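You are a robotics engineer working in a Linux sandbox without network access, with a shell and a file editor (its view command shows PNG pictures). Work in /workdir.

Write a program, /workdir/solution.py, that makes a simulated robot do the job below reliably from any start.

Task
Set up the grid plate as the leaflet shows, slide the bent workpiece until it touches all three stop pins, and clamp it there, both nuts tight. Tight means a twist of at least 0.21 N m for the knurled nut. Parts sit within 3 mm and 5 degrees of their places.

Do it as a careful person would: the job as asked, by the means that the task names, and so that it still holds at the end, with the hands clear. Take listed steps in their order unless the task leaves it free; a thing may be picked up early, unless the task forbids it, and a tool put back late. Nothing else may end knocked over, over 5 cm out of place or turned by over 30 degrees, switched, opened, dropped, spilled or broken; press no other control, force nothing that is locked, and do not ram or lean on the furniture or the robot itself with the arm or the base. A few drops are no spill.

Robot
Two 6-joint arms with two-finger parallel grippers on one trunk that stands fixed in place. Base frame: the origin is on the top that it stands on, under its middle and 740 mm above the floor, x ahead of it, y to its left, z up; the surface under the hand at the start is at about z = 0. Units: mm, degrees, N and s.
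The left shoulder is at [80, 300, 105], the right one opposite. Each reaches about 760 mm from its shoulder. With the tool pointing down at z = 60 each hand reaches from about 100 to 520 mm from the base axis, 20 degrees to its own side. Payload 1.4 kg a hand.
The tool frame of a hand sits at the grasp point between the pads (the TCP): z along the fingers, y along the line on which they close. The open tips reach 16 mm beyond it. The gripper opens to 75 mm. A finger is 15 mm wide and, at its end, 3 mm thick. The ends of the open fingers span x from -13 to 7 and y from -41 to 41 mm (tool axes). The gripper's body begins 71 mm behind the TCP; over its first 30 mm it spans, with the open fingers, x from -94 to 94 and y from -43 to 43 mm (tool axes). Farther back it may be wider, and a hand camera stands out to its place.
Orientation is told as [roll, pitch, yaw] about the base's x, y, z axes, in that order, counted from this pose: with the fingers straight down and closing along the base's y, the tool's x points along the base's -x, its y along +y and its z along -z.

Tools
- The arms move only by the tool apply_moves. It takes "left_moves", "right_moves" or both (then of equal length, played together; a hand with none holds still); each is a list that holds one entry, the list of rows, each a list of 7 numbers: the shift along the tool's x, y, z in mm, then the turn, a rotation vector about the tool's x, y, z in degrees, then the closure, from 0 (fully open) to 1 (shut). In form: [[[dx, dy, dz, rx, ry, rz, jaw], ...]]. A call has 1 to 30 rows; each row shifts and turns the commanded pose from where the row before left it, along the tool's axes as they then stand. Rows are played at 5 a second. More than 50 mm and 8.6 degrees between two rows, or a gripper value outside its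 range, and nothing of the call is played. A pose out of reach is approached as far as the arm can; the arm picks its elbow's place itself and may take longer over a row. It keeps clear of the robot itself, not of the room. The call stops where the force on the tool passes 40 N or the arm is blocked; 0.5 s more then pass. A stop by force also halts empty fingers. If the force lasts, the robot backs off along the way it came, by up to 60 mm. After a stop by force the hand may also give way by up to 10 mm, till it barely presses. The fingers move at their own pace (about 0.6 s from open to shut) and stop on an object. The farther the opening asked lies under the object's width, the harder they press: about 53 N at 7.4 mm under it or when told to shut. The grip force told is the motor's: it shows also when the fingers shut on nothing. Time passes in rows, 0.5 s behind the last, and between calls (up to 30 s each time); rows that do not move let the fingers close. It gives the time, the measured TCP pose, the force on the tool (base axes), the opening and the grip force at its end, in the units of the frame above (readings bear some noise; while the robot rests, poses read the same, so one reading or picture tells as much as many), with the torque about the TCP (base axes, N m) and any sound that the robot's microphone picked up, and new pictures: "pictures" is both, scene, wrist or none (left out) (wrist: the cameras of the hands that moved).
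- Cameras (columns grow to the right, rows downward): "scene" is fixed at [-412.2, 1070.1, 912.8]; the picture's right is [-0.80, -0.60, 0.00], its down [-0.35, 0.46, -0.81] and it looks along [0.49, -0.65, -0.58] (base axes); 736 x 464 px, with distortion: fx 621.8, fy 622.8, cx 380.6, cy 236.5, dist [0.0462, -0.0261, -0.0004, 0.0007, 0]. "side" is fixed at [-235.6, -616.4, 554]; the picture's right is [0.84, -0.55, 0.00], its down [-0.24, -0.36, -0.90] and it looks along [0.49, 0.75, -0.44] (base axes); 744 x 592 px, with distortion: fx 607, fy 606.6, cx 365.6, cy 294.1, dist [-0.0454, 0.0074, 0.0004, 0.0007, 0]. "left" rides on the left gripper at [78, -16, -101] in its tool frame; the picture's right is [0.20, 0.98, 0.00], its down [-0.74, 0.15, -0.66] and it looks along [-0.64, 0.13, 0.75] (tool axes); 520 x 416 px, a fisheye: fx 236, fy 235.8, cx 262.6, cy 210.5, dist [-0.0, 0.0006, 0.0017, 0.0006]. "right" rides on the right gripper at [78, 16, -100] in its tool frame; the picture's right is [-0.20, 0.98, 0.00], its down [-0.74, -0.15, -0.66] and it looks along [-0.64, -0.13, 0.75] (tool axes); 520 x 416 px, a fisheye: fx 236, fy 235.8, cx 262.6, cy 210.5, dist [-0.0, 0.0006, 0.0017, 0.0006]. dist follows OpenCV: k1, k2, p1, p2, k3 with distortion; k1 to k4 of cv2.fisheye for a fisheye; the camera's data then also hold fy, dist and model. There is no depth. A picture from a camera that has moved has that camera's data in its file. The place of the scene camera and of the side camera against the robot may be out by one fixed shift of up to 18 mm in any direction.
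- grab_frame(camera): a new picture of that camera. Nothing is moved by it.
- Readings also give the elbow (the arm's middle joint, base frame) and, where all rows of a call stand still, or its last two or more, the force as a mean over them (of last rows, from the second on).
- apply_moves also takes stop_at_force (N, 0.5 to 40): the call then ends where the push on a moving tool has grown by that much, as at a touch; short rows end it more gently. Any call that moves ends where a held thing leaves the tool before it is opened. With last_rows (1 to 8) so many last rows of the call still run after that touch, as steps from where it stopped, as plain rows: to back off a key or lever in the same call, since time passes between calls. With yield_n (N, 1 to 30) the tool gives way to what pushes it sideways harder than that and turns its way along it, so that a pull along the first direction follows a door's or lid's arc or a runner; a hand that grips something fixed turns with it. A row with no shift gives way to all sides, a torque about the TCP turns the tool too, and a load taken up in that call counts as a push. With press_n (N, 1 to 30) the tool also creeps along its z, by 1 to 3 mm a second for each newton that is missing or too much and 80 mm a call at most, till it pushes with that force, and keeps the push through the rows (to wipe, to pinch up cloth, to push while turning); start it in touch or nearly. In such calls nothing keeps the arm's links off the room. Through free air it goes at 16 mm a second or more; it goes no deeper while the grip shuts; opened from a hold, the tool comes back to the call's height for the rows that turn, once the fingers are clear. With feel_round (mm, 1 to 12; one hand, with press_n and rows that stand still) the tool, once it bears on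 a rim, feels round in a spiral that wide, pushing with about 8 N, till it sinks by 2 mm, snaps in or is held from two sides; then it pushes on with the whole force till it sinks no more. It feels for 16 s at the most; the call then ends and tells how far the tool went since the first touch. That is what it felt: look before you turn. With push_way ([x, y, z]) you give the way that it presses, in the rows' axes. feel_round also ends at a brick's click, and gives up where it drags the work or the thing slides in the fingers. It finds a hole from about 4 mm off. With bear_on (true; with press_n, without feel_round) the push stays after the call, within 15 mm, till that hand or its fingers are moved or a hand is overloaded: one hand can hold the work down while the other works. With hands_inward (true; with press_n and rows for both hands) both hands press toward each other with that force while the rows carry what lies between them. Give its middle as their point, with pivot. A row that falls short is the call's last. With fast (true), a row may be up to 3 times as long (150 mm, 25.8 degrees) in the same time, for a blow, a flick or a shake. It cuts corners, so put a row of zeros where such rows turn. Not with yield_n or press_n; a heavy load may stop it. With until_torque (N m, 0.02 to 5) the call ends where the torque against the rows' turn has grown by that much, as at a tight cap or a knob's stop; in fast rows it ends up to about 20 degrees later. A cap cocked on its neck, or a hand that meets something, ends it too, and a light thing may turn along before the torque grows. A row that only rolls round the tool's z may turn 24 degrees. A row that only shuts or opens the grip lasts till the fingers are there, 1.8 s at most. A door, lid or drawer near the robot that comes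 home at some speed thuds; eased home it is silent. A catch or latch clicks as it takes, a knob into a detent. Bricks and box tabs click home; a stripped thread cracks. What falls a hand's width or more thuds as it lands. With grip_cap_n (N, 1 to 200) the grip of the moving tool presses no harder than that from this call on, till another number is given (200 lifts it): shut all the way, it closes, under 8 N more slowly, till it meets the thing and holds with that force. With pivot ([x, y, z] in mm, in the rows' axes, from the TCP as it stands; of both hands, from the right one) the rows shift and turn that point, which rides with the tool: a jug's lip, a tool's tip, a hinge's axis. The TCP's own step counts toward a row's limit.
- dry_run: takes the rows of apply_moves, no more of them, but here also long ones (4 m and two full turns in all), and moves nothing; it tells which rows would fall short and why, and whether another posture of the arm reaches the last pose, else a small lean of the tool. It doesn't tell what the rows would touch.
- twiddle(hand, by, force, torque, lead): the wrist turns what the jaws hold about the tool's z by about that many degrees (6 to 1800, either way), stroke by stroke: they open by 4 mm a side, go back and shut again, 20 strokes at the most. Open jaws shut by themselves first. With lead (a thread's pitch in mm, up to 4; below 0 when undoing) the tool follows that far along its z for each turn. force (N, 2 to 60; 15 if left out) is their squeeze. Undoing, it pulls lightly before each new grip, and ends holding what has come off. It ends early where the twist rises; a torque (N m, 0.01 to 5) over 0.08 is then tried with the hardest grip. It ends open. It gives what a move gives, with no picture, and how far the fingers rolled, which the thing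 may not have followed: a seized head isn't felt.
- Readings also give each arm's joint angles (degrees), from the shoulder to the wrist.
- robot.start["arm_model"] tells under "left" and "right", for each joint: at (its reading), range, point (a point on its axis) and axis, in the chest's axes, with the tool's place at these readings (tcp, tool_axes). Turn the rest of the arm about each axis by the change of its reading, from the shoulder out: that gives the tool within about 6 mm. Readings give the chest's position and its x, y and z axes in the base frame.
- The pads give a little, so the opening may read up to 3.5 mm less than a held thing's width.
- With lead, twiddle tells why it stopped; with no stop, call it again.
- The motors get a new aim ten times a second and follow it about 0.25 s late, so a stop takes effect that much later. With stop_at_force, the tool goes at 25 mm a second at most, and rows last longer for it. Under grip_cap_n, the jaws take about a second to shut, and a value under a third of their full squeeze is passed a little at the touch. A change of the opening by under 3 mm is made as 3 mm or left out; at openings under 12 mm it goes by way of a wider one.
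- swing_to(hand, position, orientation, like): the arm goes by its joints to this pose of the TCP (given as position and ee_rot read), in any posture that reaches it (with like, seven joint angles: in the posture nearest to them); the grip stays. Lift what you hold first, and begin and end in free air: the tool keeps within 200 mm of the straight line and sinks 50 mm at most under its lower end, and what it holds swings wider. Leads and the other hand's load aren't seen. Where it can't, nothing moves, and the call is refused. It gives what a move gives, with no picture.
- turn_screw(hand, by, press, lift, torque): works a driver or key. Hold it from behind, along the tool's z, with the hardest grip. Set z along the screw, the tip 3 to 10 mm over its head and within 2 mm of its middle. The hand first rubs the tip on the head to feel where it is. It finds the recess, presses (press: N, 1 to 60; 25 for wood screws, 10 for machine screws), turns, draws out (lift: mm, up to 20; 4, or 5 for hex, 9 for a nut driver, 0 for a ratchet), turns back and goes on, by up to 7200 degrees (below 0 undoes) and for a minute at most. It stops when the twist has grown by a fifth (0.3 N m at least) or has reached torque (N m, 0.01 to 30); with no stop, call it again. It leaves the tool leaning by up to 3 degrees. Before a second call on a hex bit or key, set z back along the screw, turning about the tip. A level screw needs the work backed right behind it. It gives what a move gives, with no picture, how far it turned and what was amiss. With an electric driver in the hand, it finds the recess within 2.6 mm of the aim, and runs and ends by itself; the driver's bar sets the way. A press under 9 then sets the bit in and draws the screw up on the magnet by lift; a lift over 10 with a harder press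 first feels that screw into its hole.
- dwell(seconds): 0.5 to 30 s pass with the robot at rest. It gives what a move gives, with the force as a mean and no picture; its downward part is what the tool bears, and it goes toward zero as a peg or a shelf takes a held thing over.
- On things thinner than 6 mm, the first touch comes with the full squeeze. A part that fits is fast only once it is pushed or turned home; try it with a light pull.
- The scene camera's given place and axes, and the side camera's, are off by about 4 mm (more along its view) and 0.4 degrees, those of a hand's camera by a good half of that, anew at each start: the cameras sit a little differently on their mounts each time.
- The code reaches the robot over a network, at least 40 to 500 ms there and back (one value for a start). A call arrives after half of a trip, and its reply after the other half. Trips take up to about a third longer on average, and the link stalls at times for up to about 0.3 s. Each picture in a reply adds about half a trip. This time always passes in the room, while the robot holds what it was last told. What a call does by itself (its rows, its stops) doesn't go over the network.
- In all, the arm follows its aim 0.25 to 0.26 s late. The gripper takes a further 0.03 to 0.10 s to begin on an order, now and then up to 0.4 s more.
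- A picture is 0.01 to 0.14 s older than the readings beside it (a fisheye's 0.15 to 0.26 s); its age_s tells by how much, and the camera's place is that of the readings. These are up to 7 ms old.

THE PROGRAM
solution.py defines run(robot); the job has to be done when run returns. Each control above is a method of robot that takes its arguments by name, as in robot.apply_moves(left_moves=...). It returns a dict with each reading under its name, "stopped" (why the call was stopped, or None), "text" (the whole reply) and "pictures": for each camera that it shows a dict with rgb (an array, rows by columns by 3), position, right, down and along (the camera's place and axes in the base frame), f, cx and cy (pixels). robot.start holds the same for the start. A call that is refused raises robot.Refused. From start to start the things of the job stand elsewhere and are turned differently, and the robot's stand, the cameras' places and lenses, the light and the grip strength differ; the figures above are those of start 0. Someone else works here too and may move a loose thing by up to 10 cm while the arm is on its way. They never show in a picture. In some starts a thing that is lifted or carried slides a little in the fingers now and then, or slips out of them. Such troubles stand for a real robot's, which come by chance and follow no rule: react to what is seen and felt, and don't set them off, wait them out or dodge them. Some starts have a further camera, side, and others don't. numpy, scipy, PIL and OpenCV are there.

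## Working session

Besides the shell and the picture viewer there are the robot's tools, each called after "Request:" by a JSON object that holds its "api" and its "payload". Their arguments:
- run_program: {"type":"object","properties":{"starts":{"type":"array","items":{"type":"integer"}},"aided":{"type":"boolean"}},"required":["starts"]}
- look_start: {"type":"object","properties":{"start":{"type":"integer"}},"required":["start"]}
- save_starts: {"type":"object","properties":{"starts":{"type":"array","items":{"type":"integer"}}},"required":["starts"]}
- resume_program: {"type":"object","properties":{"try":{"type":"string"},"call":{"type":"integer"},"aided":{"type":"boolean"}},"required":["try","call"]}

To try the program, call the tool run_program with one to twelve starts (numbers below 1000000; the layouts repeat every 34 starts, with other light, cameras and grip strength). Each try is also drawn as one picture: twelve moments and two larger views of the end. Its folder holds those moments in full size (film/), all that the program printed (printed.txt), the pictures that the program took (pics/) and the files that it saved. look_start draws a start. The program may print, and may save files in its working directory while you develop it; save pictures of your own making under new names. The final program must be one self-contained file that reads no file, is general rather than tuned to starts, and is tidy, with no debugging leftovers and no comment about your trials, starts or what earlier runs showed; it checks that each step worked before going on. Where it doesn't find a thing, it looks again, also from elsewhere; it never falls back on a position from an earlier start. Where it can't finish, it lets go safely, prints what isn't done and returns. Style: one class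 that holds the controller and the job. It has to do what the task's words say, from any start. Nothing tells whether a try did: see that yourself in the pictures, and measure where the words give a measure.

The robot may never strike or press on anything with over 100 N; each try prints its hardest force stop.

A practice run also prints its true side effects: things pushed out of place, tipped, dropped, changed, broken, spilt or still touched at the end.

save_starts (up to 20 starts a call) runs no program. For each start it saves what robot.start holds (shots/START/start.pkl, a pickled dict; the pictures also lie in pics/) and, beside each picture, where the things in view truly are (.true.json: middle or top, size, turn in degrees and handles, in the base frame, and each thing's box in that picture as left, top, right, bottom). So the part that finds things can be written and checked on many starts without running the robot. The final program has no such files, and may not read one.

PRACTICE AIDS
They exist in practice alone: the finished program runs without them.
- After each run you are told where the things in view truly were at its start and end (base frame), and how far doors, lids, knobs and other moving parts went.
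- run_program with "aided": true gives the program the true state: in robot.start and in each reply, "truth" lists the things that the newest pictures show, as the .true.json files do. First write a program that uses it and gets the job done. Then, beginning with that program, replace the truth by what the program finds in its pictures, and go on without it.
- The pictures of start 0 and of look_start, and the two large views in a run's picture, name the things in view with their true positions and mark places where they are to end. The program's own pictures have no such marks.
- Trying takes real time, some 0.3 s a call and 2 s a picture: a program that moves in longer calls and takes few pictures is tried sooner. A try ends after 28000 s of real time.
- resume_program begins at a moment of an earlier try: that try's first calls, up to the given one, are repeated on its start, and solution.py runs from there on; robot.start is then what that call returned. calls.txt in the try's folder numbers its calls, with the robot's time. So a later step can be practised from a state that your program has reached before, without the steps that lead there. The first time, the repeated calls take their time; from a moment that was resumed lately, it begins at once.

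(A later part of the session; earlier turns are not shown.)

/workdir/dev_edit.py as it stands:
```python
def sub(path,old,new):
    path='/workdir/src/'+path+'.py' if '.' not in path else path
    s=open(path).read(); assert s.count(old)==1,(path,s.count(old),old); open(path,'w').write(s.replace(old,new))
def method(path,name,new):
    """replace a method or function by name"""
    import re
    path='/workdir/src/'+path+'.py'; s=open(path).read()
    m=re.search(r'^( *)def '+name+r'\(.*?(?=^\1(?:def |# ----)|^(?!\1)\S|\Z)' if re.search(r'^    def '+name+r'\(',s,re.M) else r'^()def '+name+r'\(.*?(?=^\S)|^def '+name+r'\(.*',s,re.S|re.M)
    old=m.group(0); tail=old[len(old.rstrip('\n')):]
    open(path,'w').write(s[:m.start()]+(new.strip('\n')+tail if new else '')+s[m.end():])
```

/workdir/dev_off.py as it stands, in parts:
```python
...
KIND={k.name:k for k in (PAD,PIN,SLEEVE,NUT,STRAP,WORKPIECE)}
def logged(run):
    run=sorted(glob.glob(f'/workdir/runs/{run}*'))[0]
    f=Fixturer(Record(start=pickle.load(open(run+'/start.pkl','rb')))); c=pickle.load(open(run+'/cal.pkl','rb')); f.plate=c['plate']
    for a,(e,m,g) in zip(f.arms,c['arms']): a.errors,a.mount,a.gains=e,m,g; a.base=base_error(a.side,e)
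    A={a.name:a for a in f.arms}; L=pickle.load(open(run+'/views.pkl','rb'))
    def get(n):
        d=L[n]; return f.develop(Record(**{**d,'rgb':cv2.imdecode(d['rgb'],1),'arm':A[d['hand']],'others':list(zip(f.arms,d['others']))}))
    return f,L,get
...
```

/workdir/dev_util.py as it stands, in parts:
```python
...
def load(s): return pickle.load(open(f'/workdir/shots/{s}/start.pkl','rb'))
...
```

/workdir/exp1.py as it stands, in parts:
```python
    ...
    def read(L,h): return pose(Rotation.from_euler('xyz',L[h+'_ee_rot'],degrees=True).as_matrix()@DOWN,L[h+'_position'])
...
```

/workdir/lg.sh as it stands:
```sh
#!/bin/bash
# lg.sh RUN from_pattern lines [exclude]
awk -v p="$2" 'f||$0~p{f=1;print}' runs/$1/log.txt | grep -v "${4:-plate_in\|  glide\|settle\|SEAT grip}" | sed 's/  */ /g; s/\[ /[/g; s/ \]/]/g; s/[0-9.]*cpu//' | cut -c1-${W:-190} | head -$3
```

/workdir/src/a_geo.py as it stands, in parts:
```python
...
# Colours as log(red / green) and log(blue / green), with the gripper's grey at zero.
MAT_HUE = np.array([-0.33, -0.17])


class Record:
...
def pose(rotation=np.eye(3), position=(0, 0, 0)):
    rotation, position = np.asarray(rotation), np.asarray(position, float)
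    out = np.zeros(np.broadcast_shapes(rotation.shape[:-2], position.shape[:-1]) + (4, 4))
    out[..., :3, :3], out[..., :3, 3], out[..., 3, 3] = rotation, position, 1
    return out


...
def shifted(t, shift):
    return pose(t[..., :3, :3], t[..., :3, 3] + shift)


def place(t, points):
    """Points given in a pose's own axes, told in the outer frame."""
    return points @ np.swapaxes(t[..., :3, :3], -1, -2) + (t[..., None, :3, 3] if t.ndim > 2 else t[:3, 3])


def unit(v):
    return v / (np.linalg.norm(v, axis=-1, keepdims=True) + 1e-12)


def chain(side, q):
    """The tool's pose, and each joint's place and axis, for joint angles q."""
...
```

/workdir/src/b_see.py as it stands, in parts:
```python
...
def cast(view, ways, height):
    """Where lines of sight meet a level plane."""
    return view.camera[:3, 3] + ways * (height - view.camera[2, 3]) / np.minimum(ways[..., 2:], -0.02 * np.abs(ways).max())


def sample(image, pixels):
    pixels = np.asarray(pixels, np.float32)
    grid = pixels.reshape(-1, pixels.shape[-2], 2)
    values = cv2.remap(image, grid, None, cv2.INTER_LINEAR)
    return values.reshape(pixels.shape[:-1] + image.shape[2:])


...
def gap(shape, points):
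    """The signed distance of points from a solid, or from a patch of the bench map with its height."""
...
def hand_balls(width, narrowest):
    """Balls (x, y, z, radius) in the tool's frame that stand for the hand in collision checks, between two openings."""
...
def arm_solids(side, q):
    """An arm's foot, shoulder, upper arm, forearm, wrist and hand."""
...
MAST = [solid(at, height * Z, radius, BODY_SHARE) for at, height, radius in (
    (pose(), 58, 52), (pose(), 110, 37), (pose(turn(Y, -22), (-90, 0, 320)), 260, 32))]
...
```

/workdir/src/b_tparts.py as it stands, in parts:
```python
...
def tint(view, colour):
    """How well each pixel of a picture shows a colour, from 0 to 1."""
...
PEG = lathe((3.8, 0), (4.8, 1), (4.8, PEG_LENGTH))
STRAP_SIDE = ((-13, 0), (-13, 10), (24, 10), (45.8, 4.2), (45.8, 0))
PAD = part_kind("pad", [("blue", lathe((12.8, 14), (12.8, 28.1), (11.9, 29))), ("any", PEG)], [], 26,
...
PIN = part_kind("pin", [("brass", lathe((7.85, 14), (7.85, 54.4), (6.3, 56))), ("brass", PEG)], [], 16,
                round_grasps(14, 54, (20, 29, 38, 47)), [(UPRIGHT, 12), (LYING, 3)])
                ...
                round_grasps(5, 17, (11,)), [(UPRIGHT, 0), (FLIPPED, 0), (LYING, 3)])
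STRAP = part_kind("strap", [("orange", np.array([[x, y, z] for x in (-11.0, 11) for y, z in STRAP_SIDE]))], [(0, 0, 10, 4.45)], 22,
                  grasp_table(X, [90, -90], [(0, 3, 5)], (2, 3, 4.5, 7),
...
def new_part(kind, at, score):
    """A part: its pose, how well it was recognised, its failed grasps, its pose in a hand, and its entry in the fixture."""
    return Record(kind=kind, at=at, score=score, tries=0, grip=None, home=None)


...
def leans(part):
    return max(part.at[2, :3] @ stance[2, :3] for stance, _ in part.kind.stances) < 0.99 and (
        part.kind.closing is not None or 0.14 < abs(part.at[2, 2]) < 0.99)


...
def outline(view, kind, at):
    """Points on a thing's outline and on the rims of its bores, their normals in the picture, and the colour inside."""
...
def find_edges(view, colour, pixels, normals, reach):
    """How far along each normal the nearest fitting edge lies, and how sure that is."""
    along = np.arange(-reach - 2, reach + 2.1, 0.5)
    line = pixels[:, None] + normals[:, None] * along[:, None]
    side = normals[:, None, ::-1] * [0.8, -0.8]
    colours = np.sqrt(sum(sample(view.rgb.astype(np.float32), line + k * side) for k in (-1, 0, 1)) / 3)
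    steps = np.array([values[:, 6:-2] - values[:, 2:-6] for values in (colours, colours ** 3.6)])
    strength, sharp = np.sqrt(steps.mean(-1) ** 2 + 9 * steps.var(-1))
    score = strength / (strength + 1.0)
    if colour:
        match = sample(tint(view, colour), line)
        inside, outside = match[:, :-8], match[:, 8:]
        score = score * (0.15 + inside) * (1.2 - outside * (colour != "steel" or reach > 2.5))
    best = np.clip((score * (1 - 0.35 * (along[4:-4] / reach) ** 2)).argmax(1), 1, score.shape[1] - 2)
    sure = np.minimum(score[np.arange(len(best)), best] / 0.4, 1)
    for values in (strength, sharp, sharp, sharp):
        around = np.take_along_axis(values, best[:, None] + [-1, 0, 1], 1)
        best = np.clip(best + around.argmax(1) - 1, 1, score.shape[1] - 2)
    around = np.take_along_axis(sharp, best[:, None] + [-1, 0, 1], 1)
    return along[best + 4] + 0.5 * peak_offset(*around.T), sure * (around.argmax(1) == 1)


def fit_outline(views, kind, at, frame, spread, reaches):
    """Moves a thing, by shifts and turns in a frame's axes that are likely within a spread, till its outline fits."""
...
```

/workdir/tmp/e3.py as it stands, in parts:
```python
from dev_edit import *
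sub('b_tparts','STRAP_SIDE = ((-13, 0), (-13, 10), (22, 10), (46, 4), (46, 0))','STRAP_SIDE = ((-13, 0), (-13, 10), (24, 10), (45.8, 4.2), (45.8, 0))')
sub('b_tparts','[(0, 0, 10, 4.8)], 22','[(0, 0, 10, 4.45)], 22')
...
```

```bash
cd /workdir && cat > tmp/v3.py <<'E'
exec(open('dev_off.py').read())
Q,J,L=pickle.load(open('tmp/self.pkl','rb')); print(np.bincount(L))
G=[]
for q,j in zip(Q,J):
    w=75*(1-j); b=hand_balls(w,w); P=place(chain(1,q)[0],b[:,:3]); G.append([(gap(s,P)-b[:,3]).min() for s in arm_solids(1,q)[:3]+MAST])
G=np.array(G); g=G.min(1); k=G.argmin(1)
for i in range(6):
    print(i,*[f"L{l}: n={((L==l)&(k==i)).sum()} {np.percentile(g[(L==l)&(k==i)],[0,5,25,50,75,95]).round() if ((L==l)&(k==i)).any() else ''}" for l in (1,2)],sep='  ')
E
python tmp/v3.py; head -22 t_self.py | cut -c1-220
```

```text
[265 434 434]
0  L1: n=0   L2: n=0 
1  L1: n=158 [-34. -18.  -3.   5.  13.  39.]  L2: n=157 [-39. -23.  -9.  -0.   8.  33.]
2  L1: n=94 [-27. -13.  -0.   7.  16.  38.]  L2: n=99 [-26. -20.  -5.   2.   8.  32.]
3  L1: n=16 [-5. -4. -1. -0.  7. 20.]  L2: n=15 [-9. -8. -5. -2.  1.  8.]
4  L1: n=59 [-37. -13.  -6.  -2.   6.  20.]  L2: n=51 [-39. -20. -11.  -7.   1.  14.]
5  L1: n=107 [-40. -30. -13.  -6.   1.   8.]  L2: n=112 [-38. -29. -19. -12.  -6.   2.]
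exec(open('dev_off.py').read())
import re,collections
D=pickle.load(open('runs/018_start0/dry.pkl','rb'))
print(collections.Counter(re.sub(r'[-\d., \[\]]+',' ',t.split('(')[-1].split(';')[0])[:80] for _,_,t in D))
f=Fixturer(Record(start=pickle.load(open('runs/016_start0/start.pkl','rb')))); arm=f.arms[0]; arm.errors*=0
Q,J,L=[],[],[]
for path,jaw,t in D:
    m=re.search(r'short: row (\d+)',t)
    if m is None: Q.append(path[-1]);J.append(jaw);L.append(0); continue
    if 'body' not in t.split(';')[0]: continue
    k=int(m.group(1))
    if k>7: Q+=[path[k-1],path[k]];J+=[jaw]*2;L+=[1,2]
Q,J,L=map(np.array,(Q,J,L)); pickle.dump((Q,J,L),open('tmp/self.pkl','wb'))
G=[]
for q,j in zip(Q,J):
    b=hand_balls(75*(1-j)); P=place(chain(1,q)[0],b[:,:3]); G.append([(gap(s,P)-b[:,3]).min() for s in arm_solids(1,q)[:3]+MAST])
G=np.array(G); g=G.min(1); print(np.bincount(L))
for l in (0,2): print(l,np.percentile(g[L==l],[0,5,25,50,75,90,95,100]))
for k,n in enumerate(['foot','shoulder','upper','mast0','mast1','mast2']):
    m=(G.argmin(1)==k); 
    if (m&(L==2)).sum()>2: print(n,(m&(L==2)).sum(),np.percentile(g[m&(L==2)],[0,10,50,90,100]), 'free',np.percentile(g[m&(L<2)],[0,10,50]))
bad=np.where((L==2)&(g>14))[0]
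```

```bash
cd /workdir && W=150 ./lg.sh 020_start10 "^37.s" 42 "NOTHING"; echo ...; W=170 ./lg.sh 020_start10 "installed pin C4" 70 | grep -v identify
```

```text
...
532s #237 === installed pin C4
547s #242 plan pin left cost 11.7 stop None [204.5 280.8 5.8] axis [-0.2 1. -0.] toolz [0.1 -0.5 -0.9] q [55. 0. 53. -31. -20. 41.] 
554s #244 fit v48 pin q=0.31 [-0.5 -1.7 -0.7 0.1 0. -3.5 -0.4] at [198. 313.6 5.1]
554s #244 fit v48 pin q=0.36 [-1. -1.9 -0.9 0.1 0. -1.4 -0.5] at [197.5 313.4 4.9]
554s #244 grasp False w 32.1 False
562s #248 plan pin left cost 14.4 stop None [203.5 280.8 6.4] axis [-0.2 1. 0.] toolz [0.1 -0.6 -0.8] q [56. 7. 52. -30. -24. 37.] 
570s #250 fit v51 pin q=0.42 [0.3 0.2 -0.8 0.1 -0. -1.6 -0.4] at [198.2 315.5 5.6]
570s #250 fit v51 pin q=0.42 [0.3 0.4 -0.4 0.1 -0. -1.5 -0.3] at [198.2 315.7 6.]
570s #250 grasp False w 31.9 False
579s #254 plan pin left cost 18.2 stop None [206.1 281.1 6.7] axis [-0.2 1. 0.] toolz [0.1 -0.6 -0.8] q [57. 6. 53. -30. -24. 38.] 
588s #256 fit v54 pin q=0.49 [-0.8 -0.8 0. 0. -0. -3.4 -0.5] at [198.1 314.6 6.8]
588s #256 fit v54 pin q=0.44 [-0.8 -1. -0.5 0.1 -0. -3.5 -0.5] at [198.1 314.4 6.3]
588s #256 grasp False w 32.1 False
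597s #260 plan pin left cost 20.6 stop None [205.6 281.1 6.3] axis [-0.2 1. 0.] toolz [-0. 0. -1.] q [-16. -24. 58. -33. -0. -62.] 
611s #263 fit v57 pin q=0.79 [1. -0.3 0.8 -0.1 -0. -2.2 -0.4] at [199.6 315.2 7.1]
617s #267 grasp True w 15.0 [-20.9 -0. 11.2]
618s #268 plan pin held left cost 13.0 stop None [177.5 449.7 7.8] axis [-0.5 0.9 0.] toolz [-0. -0. -1.] q [46. -15. 52. -36. 1. -106.] 
624s #270 fit v58 pin q=0.98 [-0.5 -0. -0.2 0.1 -0.5 0. -0.] at [159.7 479.4 23.7]
628s #274 put None grip [-21.5 -0. 10.8]
634s #278 plan pin left cost 10.1 stop None [176.7 447.8 6.2] axis [-0.5 0.9 0.] toolz [0.3 -0.5 -0.8] q [87. 27. 23. -19. -19. 29.] 
642s #280 fit v60 pin q=0.46 [-0.8 -2.2 -2.1 0. 0. -1.9 -0.6] at [157.9 475.5 4.2]
642s #280 fit v60 pin q=0.47 [-1.1 -1.1 -0. 0. 0. -1.9 -0.5] at [157.6 476.7 6.2]
642s #280 grasp False w 31.7 False
650s #284 plan pin left cost 13.9 stop None [176.6 448.1 6.5] axis [-0.5 0.8 0.] toolz [0.3 -0.5 -0.8] q [88. 26. 25. -19. -20. 30.] 
657s #286 fit v63 pin q=0.45 [0.2 -0.6 -1.4 0.1 0. -3. -0.] at [157.6 476.7 5.2]
657s #286 fit v63 pin q=0.41 [0.2 -0.5 -1.1 0.1 0. -2.9 -0.] at [157.6 476.8 5.4]
657s #286 grasp False w 31.9 False
664s #290 plan pin left cost 17.7 stop None [176.4 447.5 6.9] axis [-0.5 0.8 0.] toolz [0.3 -0.5 -0.8] q [88. 27. 24. -19. -19. 30.] 
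672s #292 fit v66 pin q=0.32 [0.4 0.4 -1. 0. 0. -2.1 -0.1] at [157.8 477.3 6.]
672s #292 fit v66 pin q=0.33 [0.4 0.4 -1. 0. 0. -2.1 -0.1] at [157.8 477.3 6.]
672s #292 grasp False w 32.1 False
679s #296 plan pin left cost 20.4 stop None [176.5 447.8 6.5] axis [-0.6 0.8 0.] toolz [-0. 0. -1.] q [46. -16. 53. -36. 1. -103.] 
692s #299 fit v69 pin q=0.85 [2.3 0.2 0.6 0.1 0.1 -3.2 -0.3] at [159.4 477.2 7.2]
698s #303 grasp True w 14.7 [-19.6 -0. 12.5]
699s #304 plan pin held left cost 12.9 stop None [195. 480. 7.8] axis [-1. 0. 0.] toolz [0. -0. -1.] q [50. -2. 41. -38. 0. -50.] 
705s #306 fit v70 pin q=0.92 [1.3 0. 0.2 -0.1 -1.4 0.4 -0.2] at [161.7 481.4 23.6]
709s #309 put None grip [-18.7 -0.1 12.2]
715s #313 plan pin left cost 10.0 stop None [193.4 478.4 7.3] axis [-1. -0. -0.] toolz [0.6 0. -0.8] q [107. -1. 57. -44. -35. 69.] 
726s #316 fit v72 pin q=0.27 [0.9 -0.3 -1. 0. 0.1 -1.4 -0.3] at [159.3 477.8 6.1]
726s #316 fit v72 pin q=0.23 [0.8 -0.4 -0.9 0. 0.1 -1.5 -0.2] at [159.3 477.8 6.2]
726s #316 grasp False w 32.3 False
734s #320 plan pin None 
744s #324 plan pin left cost 22.4 stop None [195.3 477.4 5.5] axis [-1. 0. -0.] toolz [0. -0. -1.] q [49. -3. 42. -39. 1. -50.] 
756s #326 fit v77 pin q=0.61 [-0.1 1.5 0.9 0. -0.2 0.6 -0.3] at [160.2 479.2 6.4]
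762s #330 grasp True w 14.7 [-20.1 -0. 11.9]
763s #331 plan pin held left cost 14.5 stop None [195. 480. 7.8] axis [-1. 0. 0.] toolz [-0. -0. -1.] q [50. -2. 41. -38. 1. -50.] 
768s #333 fit v78 pin q=1.00 [-0.1 0. -0.1 -0. -0.6 0.2 -0.1] at [160.8 480.8 24.4]
772s #337 put None grip [-20.3 -0. 11.6]
```

```bash
cd /workdir && W=150 ./lg.sh 020_start10 "installed pin B3" 44 "NOTHING"; python show.py 020_start10 47 48 51 60 72 57 45 46
```

```text
342s #147 === installed pin B3
347s #149 identify [40] pin 0.57 [131.8 258. 34.] t0 y-0 | pin 0.34 [124.7 263.2 19.3] t127 y-25 
353s #151 identify [40, 41] pin 0.67 [131.9 257.9 34.2] t0 y-0 | pin 0.27 [136.9 262.3 29.8] t25 y45 
353s #151 plan pin right cost 12.4 stop None [131.8 258.1 -0.8] axis [0. -0. 1.] toolz [-0.2 0.8 -0.6] q [77. 34. 1. -84. 23. 17.] 
380s #155 fit v42 pin q=1.00 [1. 0.1 -2.2 0.1 -0.2 0. 0.3] at [132.9 258.1 32.]
385s #159 settle False [0.5 -0. -1.7]
387s #160 grasp True w 15.0 [34.7 -0. 39.7]
388s #161 glide [-0.5 -3.3 -13.9] F [0. 0.2 -4.3] w 15.0
388s #161 plan pin held right cost 1.8 stop C4 [348.3 170.4 8.] axis [0. 0. 1.] toolz [0.4 0.7 -0.6] q [58. 29. 8. -89. 3. 1.] 
392s #163 fit v43 pin q=0.96 [-1.4 -0.1 -0.9 0.1 0.9 -0.1 0.4] at [349.9 169. 79.4]
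392s #163 plate_in [2. -0.5 -2.3 -0.1 -0.7 0.1]
394s #164 glide [0.7 -2.2 2.2] F [1.1 1.3 2.4] w 14.7
398s #168 settle False [0.1 -0.8 0.2]
400s #169 glide [2.5 1.9 12.6] F [-0.5 -1.7 6.8] w 15.0
406s #170 STIR [343.8 163.1 68.9] F [2.2 3.7 3.6]
407s #171 glide [0.4 -0.5 -1.3] F [-2.2 -4.1 -3.1] w 15.0
411s #175 settle False [-0.5 -1.1 -0.5]
412s #176 glide [1.8 1. 12.2] F [0. -1.5 7.4] w 15.0
419s #177 STIR [344.2 162.8 68.2] F [1.7 -0.2 4.8]
420s #178 glide [2.8 2.3 -4.9] F [0.3 0.1 -3.5] w 15.0
423s #181 settle True [0. 0.2 -0.8]
425s #182 glide [2.5 2.2 10.2] F [-1.4 -2.4 1.7] w 15.0
431s #183 STIR [343. 161.9 63.5] F [2.8 3.8 0.1]
432s #184 glide [0.7 -1.2 -2.3] F [-2.8 -5.8 -4.2] w 15.0
434s #186 settle True [0.4 0. 0.8]
436s #187 glide [2.2 0.8 10.6] F [1.7 0.3 1.7] w 15.0
442s #188 STIR [343. 162. 65.] F [5. 6.8 -0.8]
444s #189 glide [-1.5 -0.3 -1.9] F [-1.7 1.8 -3.8] w 15.0
447s #193 settle False [0. 0.8 0.9]
449s #194 glide [0.3 2.3 9.9] F [-0.1 0.3 1.3] w 15.0
455s #195 STIR [344. 161.5 64.] F [3.9 2.5 -0.3]
457s #196 glide [1.8 0.3 -1.2] F [1.2 -0.2 -3.6] w 15.0
457s #196 PUT FAILED C4 grip [33.8 -0.2 38.2]
457s #196 plan pin held right cost 3.0 stop C4 [348.3 170.4 8.] axis [0. 0. 1.] toolz [-0.2 0.8 -0.6] q [48. 40. -13. -62. 43. 42.] 
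460s #198 fit v44 pin q=1.00 [-0.4 0.3 -0.5 -0.3 3. -0.4 0.2] at [349.7 171.5 82.9]
460s #198 plate_in False
463s #199 glide [-1.6 -0.7 -0.5] F [2.6 2.9 0.6] w 15.0
466s #203 settle False [-1. -0.4 1.]
468s #204 glide [3.4 4.1 11.5] F [-5.3 -2.4 1.4] w 15.0
475s #205 STIR [359.4 171.7 70.1] F [7.2 4.8 0.4]
476s #206 glide [3. 1.4 -4.9] F [1.8 0.9 -3.2] w 15.0
480s #210 settle False [0.4 0.3 1.3]
482s #211 glide [4.3 5.7 12.5] F [2.2 1.2 2.2] w 15.0
488s #212 STIR [357.5 170.3 73.9] F [5.1 3. 0.8]
```

View /workdir/tmp/a.png

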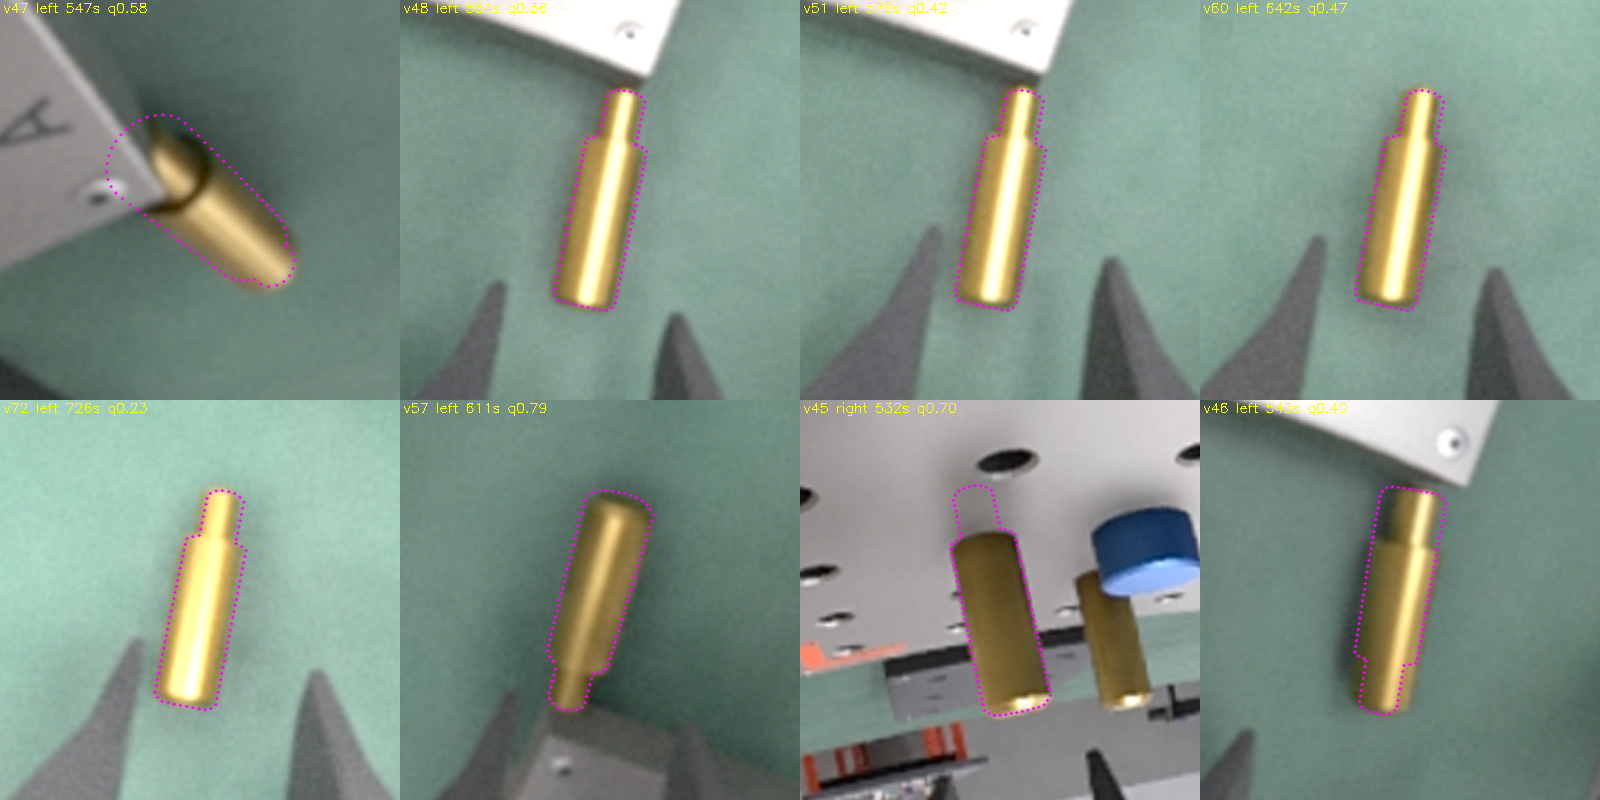

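```bash
cd /workdir && cat > tmp/v1.py <<'E'
exec(open('dev_off.py').read())
f,L,get=logged('020_start10')
for n in (48,72):
    v=get(n); name,a0,a1,q,v.camera=L[n]['fits'][-1]
    colour,pts,pix,nor=outline(v,PIN,a1)[0]
    off,sure=find_edges(v,colour,pix,nor,2); print(off.round(1)[::3]); print(sure.round(1)[::3])
    for k in (10,45):
        along=np.arange(-6,4.1,1.); line=pix[k]+nor[k]*along[:,None]
        print(sample(v.rgb.astype(np.float32),line).T.round().astype(int), sample(tint(v,'brass'),line).round(1))
E
python tmp/v1.py
```

```text
[-2.  -2.  -2.  -0.7 -2.  -0.6 -2.  -2.  -2.  -1.  -1.2 -1.5  1.1  1.3  0.5 -1.6 -1.1 -1.  -1.  -0.8  0.1 -0.2]
[0. 0. 0. 1. 0. 1. 0. 0. 0. 1. 1. 0. 1. 1. 1. 1. 1. 1. 1. 1. 1. 1.]
[[137 109  90  72  59  57  61  66  67  66  65]
 [113  87  72  59  53  59  69  78  82  82  82]
 [ 56  39  33  28  29  42  59  71  75  75  75]] [1.  1.  1.  1.  0.8 0.3 0.  0.  0.  0.  0. ]
[[110  99  93  86  76  61  51  49  50  52  54]
 [ 83  74  71  67  61  53  50  52  57  61  64]
 [ 34  32  33  31  27  23  27  37  48  55  58]] [1.  1.  1.  1.  1.  1.  0.9 0.3 0.  0.  0. ]
[-2.  -2.  -2.  -2.  -2.  -2.  -2.  -0.1  0.1 -2.  -2.  -2.  -2.  -1.5 -1.5 -1.5 -1.5 -1.5  0.2]
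[0. 0. 0. 0. 0. 0. 0. 1. 1. 0. 0. 0. 0. 0. 0. 0. 0. 0. 1.]
[[121  98  83  72  62  56  54  54  55  55  55]
 [ 93  74  65  59  55  55  60  65  67  68  68]
 [ 42  33  29  28  31  38  47  55  60  61  61]] [1.  1.  1.  1.  0.8 0.3 0.  0.  0.  0.  0. ]
[[160 150 132 110  92  75  62  57  57  60  59]
 [127 119 104  88  74  63  58  61  69  76  77]
 [ 60  58  49  39  33  30  33  44  57  67  69]] [1.  1.  1.  1.  1.  1.  0.9 0.2 0.  0.  0. ]
```

```bash
cd /workdir && cat > tmp/e4.py <<'E'
from dev_edit import *
sub('b_tparts','''    steps = np.array([values[:, 6:-2] - values[:, 2:-6] for values in (colours, colours ** 3.6)])
''','''    steps = np.array([values[:, 6:-2] - values[:, 2:-6] for values in (colours, colours ** 3.6)])
    if colour in VIVID:
        own = unit((colours ** 3.6 * sample(tint(view, colour), line)[..., None] ** 4).sum((0, 1)))
        steps[1] -= (steps[1] @ own)[..., None] * own
''')
sub('a_geo','MAT_HUE = np.array([-0.33, -0.17])\n','MAT_HUE = np.array([-0.33, -0.17])\nVIVID = ("blue", "brass", "orange")\n')
E
PYTHONPATH=. python tmp/e4.py; cat > t_edge.py <<'E'
exec(open('dev_off.py').read())
import collections
R=collections.defaultdict(list)
for run in sorted(glob.glob('runs/020_start*'))+sorted(glob.glob('runs/019_start*'))[:3]:
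    f,L,get=logged(run[5:])
    for n,d in enumerate(L):
        F=[x for x in d['fits'] if x[0] in('pad','pin','strap')]
        if not F: continue
        name,_,at,q,cam=max(F,key=lambda x:x[3]); k=KIND[name]
        if q<.22: continue
        v=get(n); v.camera=cam; low=place(at,k.corners)[:,2].min(); bench=abs(low)<4.5 and not leans(new_part(k,at,0)); held=d['width']<k.width+2
        if not(bench or held): continue
        if bench: m=place(at,k.middle); at=shifted(at,cast(v,m-cam[:3,3],m[2]-low)-m)
        row=[]
        for VIVID in ((),('blue','brass','orange')):
            fit=fit_outline([v],k,at,pose(position=place(at,k.middle)),[2,2,2,.7,.7,3],(5,3,2,2)); row+=[fit.quality,fit.change[6],fit.change[2]]
        R[name,'held' if held else 'lying' if abs(at[2,2])<.5 else 'bench'].append(row)
for key,r in sorted(R.items()):
    r=np.array(r); print(key,len(r)); 
    for o in (0,3): print('   q',np.percentile(r[:,o],[5,25,50]),'bias %.2f+-%.2f dz %.2f+-%.2f'%(r[:,o+1].mean(),r[:,o+1].std(),r[:,o+2].mean(),r[:,o+2].std()))
E
python t_edge.py
```

```text
('pad', 'bench') 68
   q [0.7  0.76 0.84] bias -0.14+-0.20 dz -0.47+-0.61
   q [0.73 0.85 0.92] bias 0.21+-0.22 dz 0.84+-0.86
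('pad', 'held') 64
   q [0.85 0.94 0.97] bias -0.02+-0.18 dz -0.15+-0.81
   q [0.71 0.83 0.92] bias 0.25+-0.33 dz 1.25+-1.76
('pad', 'lying') 8
   q [0.62 0.68 0.83] bias -0.09+-0.14 dz -0.08+-0.20
   q [0.71 0.74 0.9 ] bias 0.01+-0.11 dz -0.29+-0.50
('pin', 'bench') 34
   q [0.83 0.9  0.94] bias 0.03+-0.14 dz -0.37+-0.47
   q [0.81 0.96 0.99] bias 0.06+-0.14 dz -0.12+-0.67
('pin', 'held') 60
   q [0.7  0.87 0.93] bias 0.14+-0.28 dz 0.03+-0.21
   q [0.74 0.84 0.92] bias 0.18+-0.26 dz 0.03+-0.33
('pin', 'lying') 83
   q [0.31 0.41 0.61] bias -0.31+-0.15 dz -0.69+-0.53
   q [0.6 0.8 0.9] bias -0.06+-0.13 dz -0.24+-0.67
('strap', 'bench') 60
   q [0.63 0.78 0.93] bias -0.31+-0.11 dz -1.05+-0.80
   q [0.67 0.75 0.83] bias -0.22+-0.27 dz -0.78+-1.33
('strap', 'held') 13
   q [0.89 0.99 1.  ] bias -0.23+-0.09 dz 0.93+-0.36
   q [0.82 0.9  0.94] bias -0.21+-0.09 dz 1.04+-0.45
```

```bash
cd /workdir && cat > tmp/e5.py <<'E'
from dev_edit import *
sub('b_tparts','if colour in VIVID:','if colour == "brass":')
sub('a_geo','VIVID = ("blue", "brass", "orange")\n','')
sub('b_tparts','STRAP_SIDE = ((-13, 0), (-13, 10), (24, 10), (45.8, 4.2), (45.8, 0))','STRAP_SIDE = ((-12.8, 0), (-12.8, 9.85), (24, 9.85), (45.4, 4.1), (45.4, 0))')
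sub('b_tparts','for x in (-11.0, 11) for y, z in STRAP_SIDE]))], [(0, 0, 10, 4.45)], 22','for x in (-10.75, 10.75) for y, z in STRAP_SIDE]))], [(0, 0, 9.85, 4.65)], 22')
E
PYTHONPATH=. python tmp/e5.py; sed -i "s/in('pad','pin','strap')/in('strap','sleeve','nut','workpiece')/; s/for VIVID in ((),('blue','brass','orange')):/for _ in (0,):/; s/for o in (0,3)/for o in (0,)/" t_edge.py; python t_edge.py
```

```text
('nut', 'bench') 16
   q [0.71 0.86 0.96] bias 0.13+-0.32 dz 0.65+-1.27
('nut', 'held') 6
   q [0.79 0.8  0.84] bias 0.14+-0.07 dz -0.40+-0.46
('nut', 'lying') 6
   q [0.4  0.45 0.49] bias 0.00+-0.18 dz 0.08+-0.53
('sleeve', 'bench') 38
   q [0.43 0.55 0.89] bias 0.15+-0.15 dz 0.29+-0.93
('sleeve', 'held') 19
   q [0.63 0.74 0.78] bias 0.18+-0.15 dz 0.23+-0.74
('sleeve', 'lying') 16
   q [0.41 0.5  0.57] bias 0.02+-0.11 dz 0.12+-0.29
('strap', 'bench') 60
   q [0.65 0.79 0.94] bias -0.06+-0.11 dz -0.48+-0.80
('strap', 'held') 13
   q [0.92 0.98 1.  ] bias 0.06+-0.09 dz 1.48+-0.39
('workpiece', 'bench') 18
   q [0.43 0.63 0.85] bias 0.04+-0.17 dz -0.40+-0.96
('workpiece', 'held') 6
   q [0.82 0.92 0.95] bias -0.09+-0.05 dz -0.12+-0.24
```

```bash
cd /workdir && ls && wc -l src/*.py
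```

```text
build.py
dev_edit.py
dev_log.py
dev_off.py
dev_run.py
dev_util.py
exp1.py
exp2.py
exp3.py
exp4.py
exp5.py
exp6.py
exp7.py
exp8.py
exp_base.py
kin.py
lg.sh
lint.py
pics
runs
shots
show.py
solution.py
src
start0
t_body.py
t_chk.py
t_close.py
t_close2.py
t_col.py
t_dim.py
t_edge.py
t_fing.py
t_fing2.py
t_geo.py
t_grip.py
t_holes.py
t_id.py
t_insp.py
t_lag.py
t_lag2.py
t_lay.py
t_leaf.py
t_lock.py
t_map.py
t_model.py
t_model2.py
t_model3.py
t_model4.py
t_model5.py
t_plan.py
t_pnp.py
t_prof.py
t_rob.py
t_route.py
t_self.py
t_self2.py
t_self3.py
t_self4.py
t_shape.py
t_shape2.py
t_steps.py
t_survey.py
t_track.py
t_why.py
tmp
   181 src/a_geo.py
   225 src/b_see.py
   268 src/b_tparts.py
   136 src/b_umap.py
    11 src/b_vjob.py
   136 src/c_arm.py
   116 src/d_cal.py
   137 src/e_plan.py
   125 src/f_find.py
   112 src/f_grasp.py
   306 src/g_act.py
   192 src/h_job.py
     4 src/z_run.py
  1949 total
```

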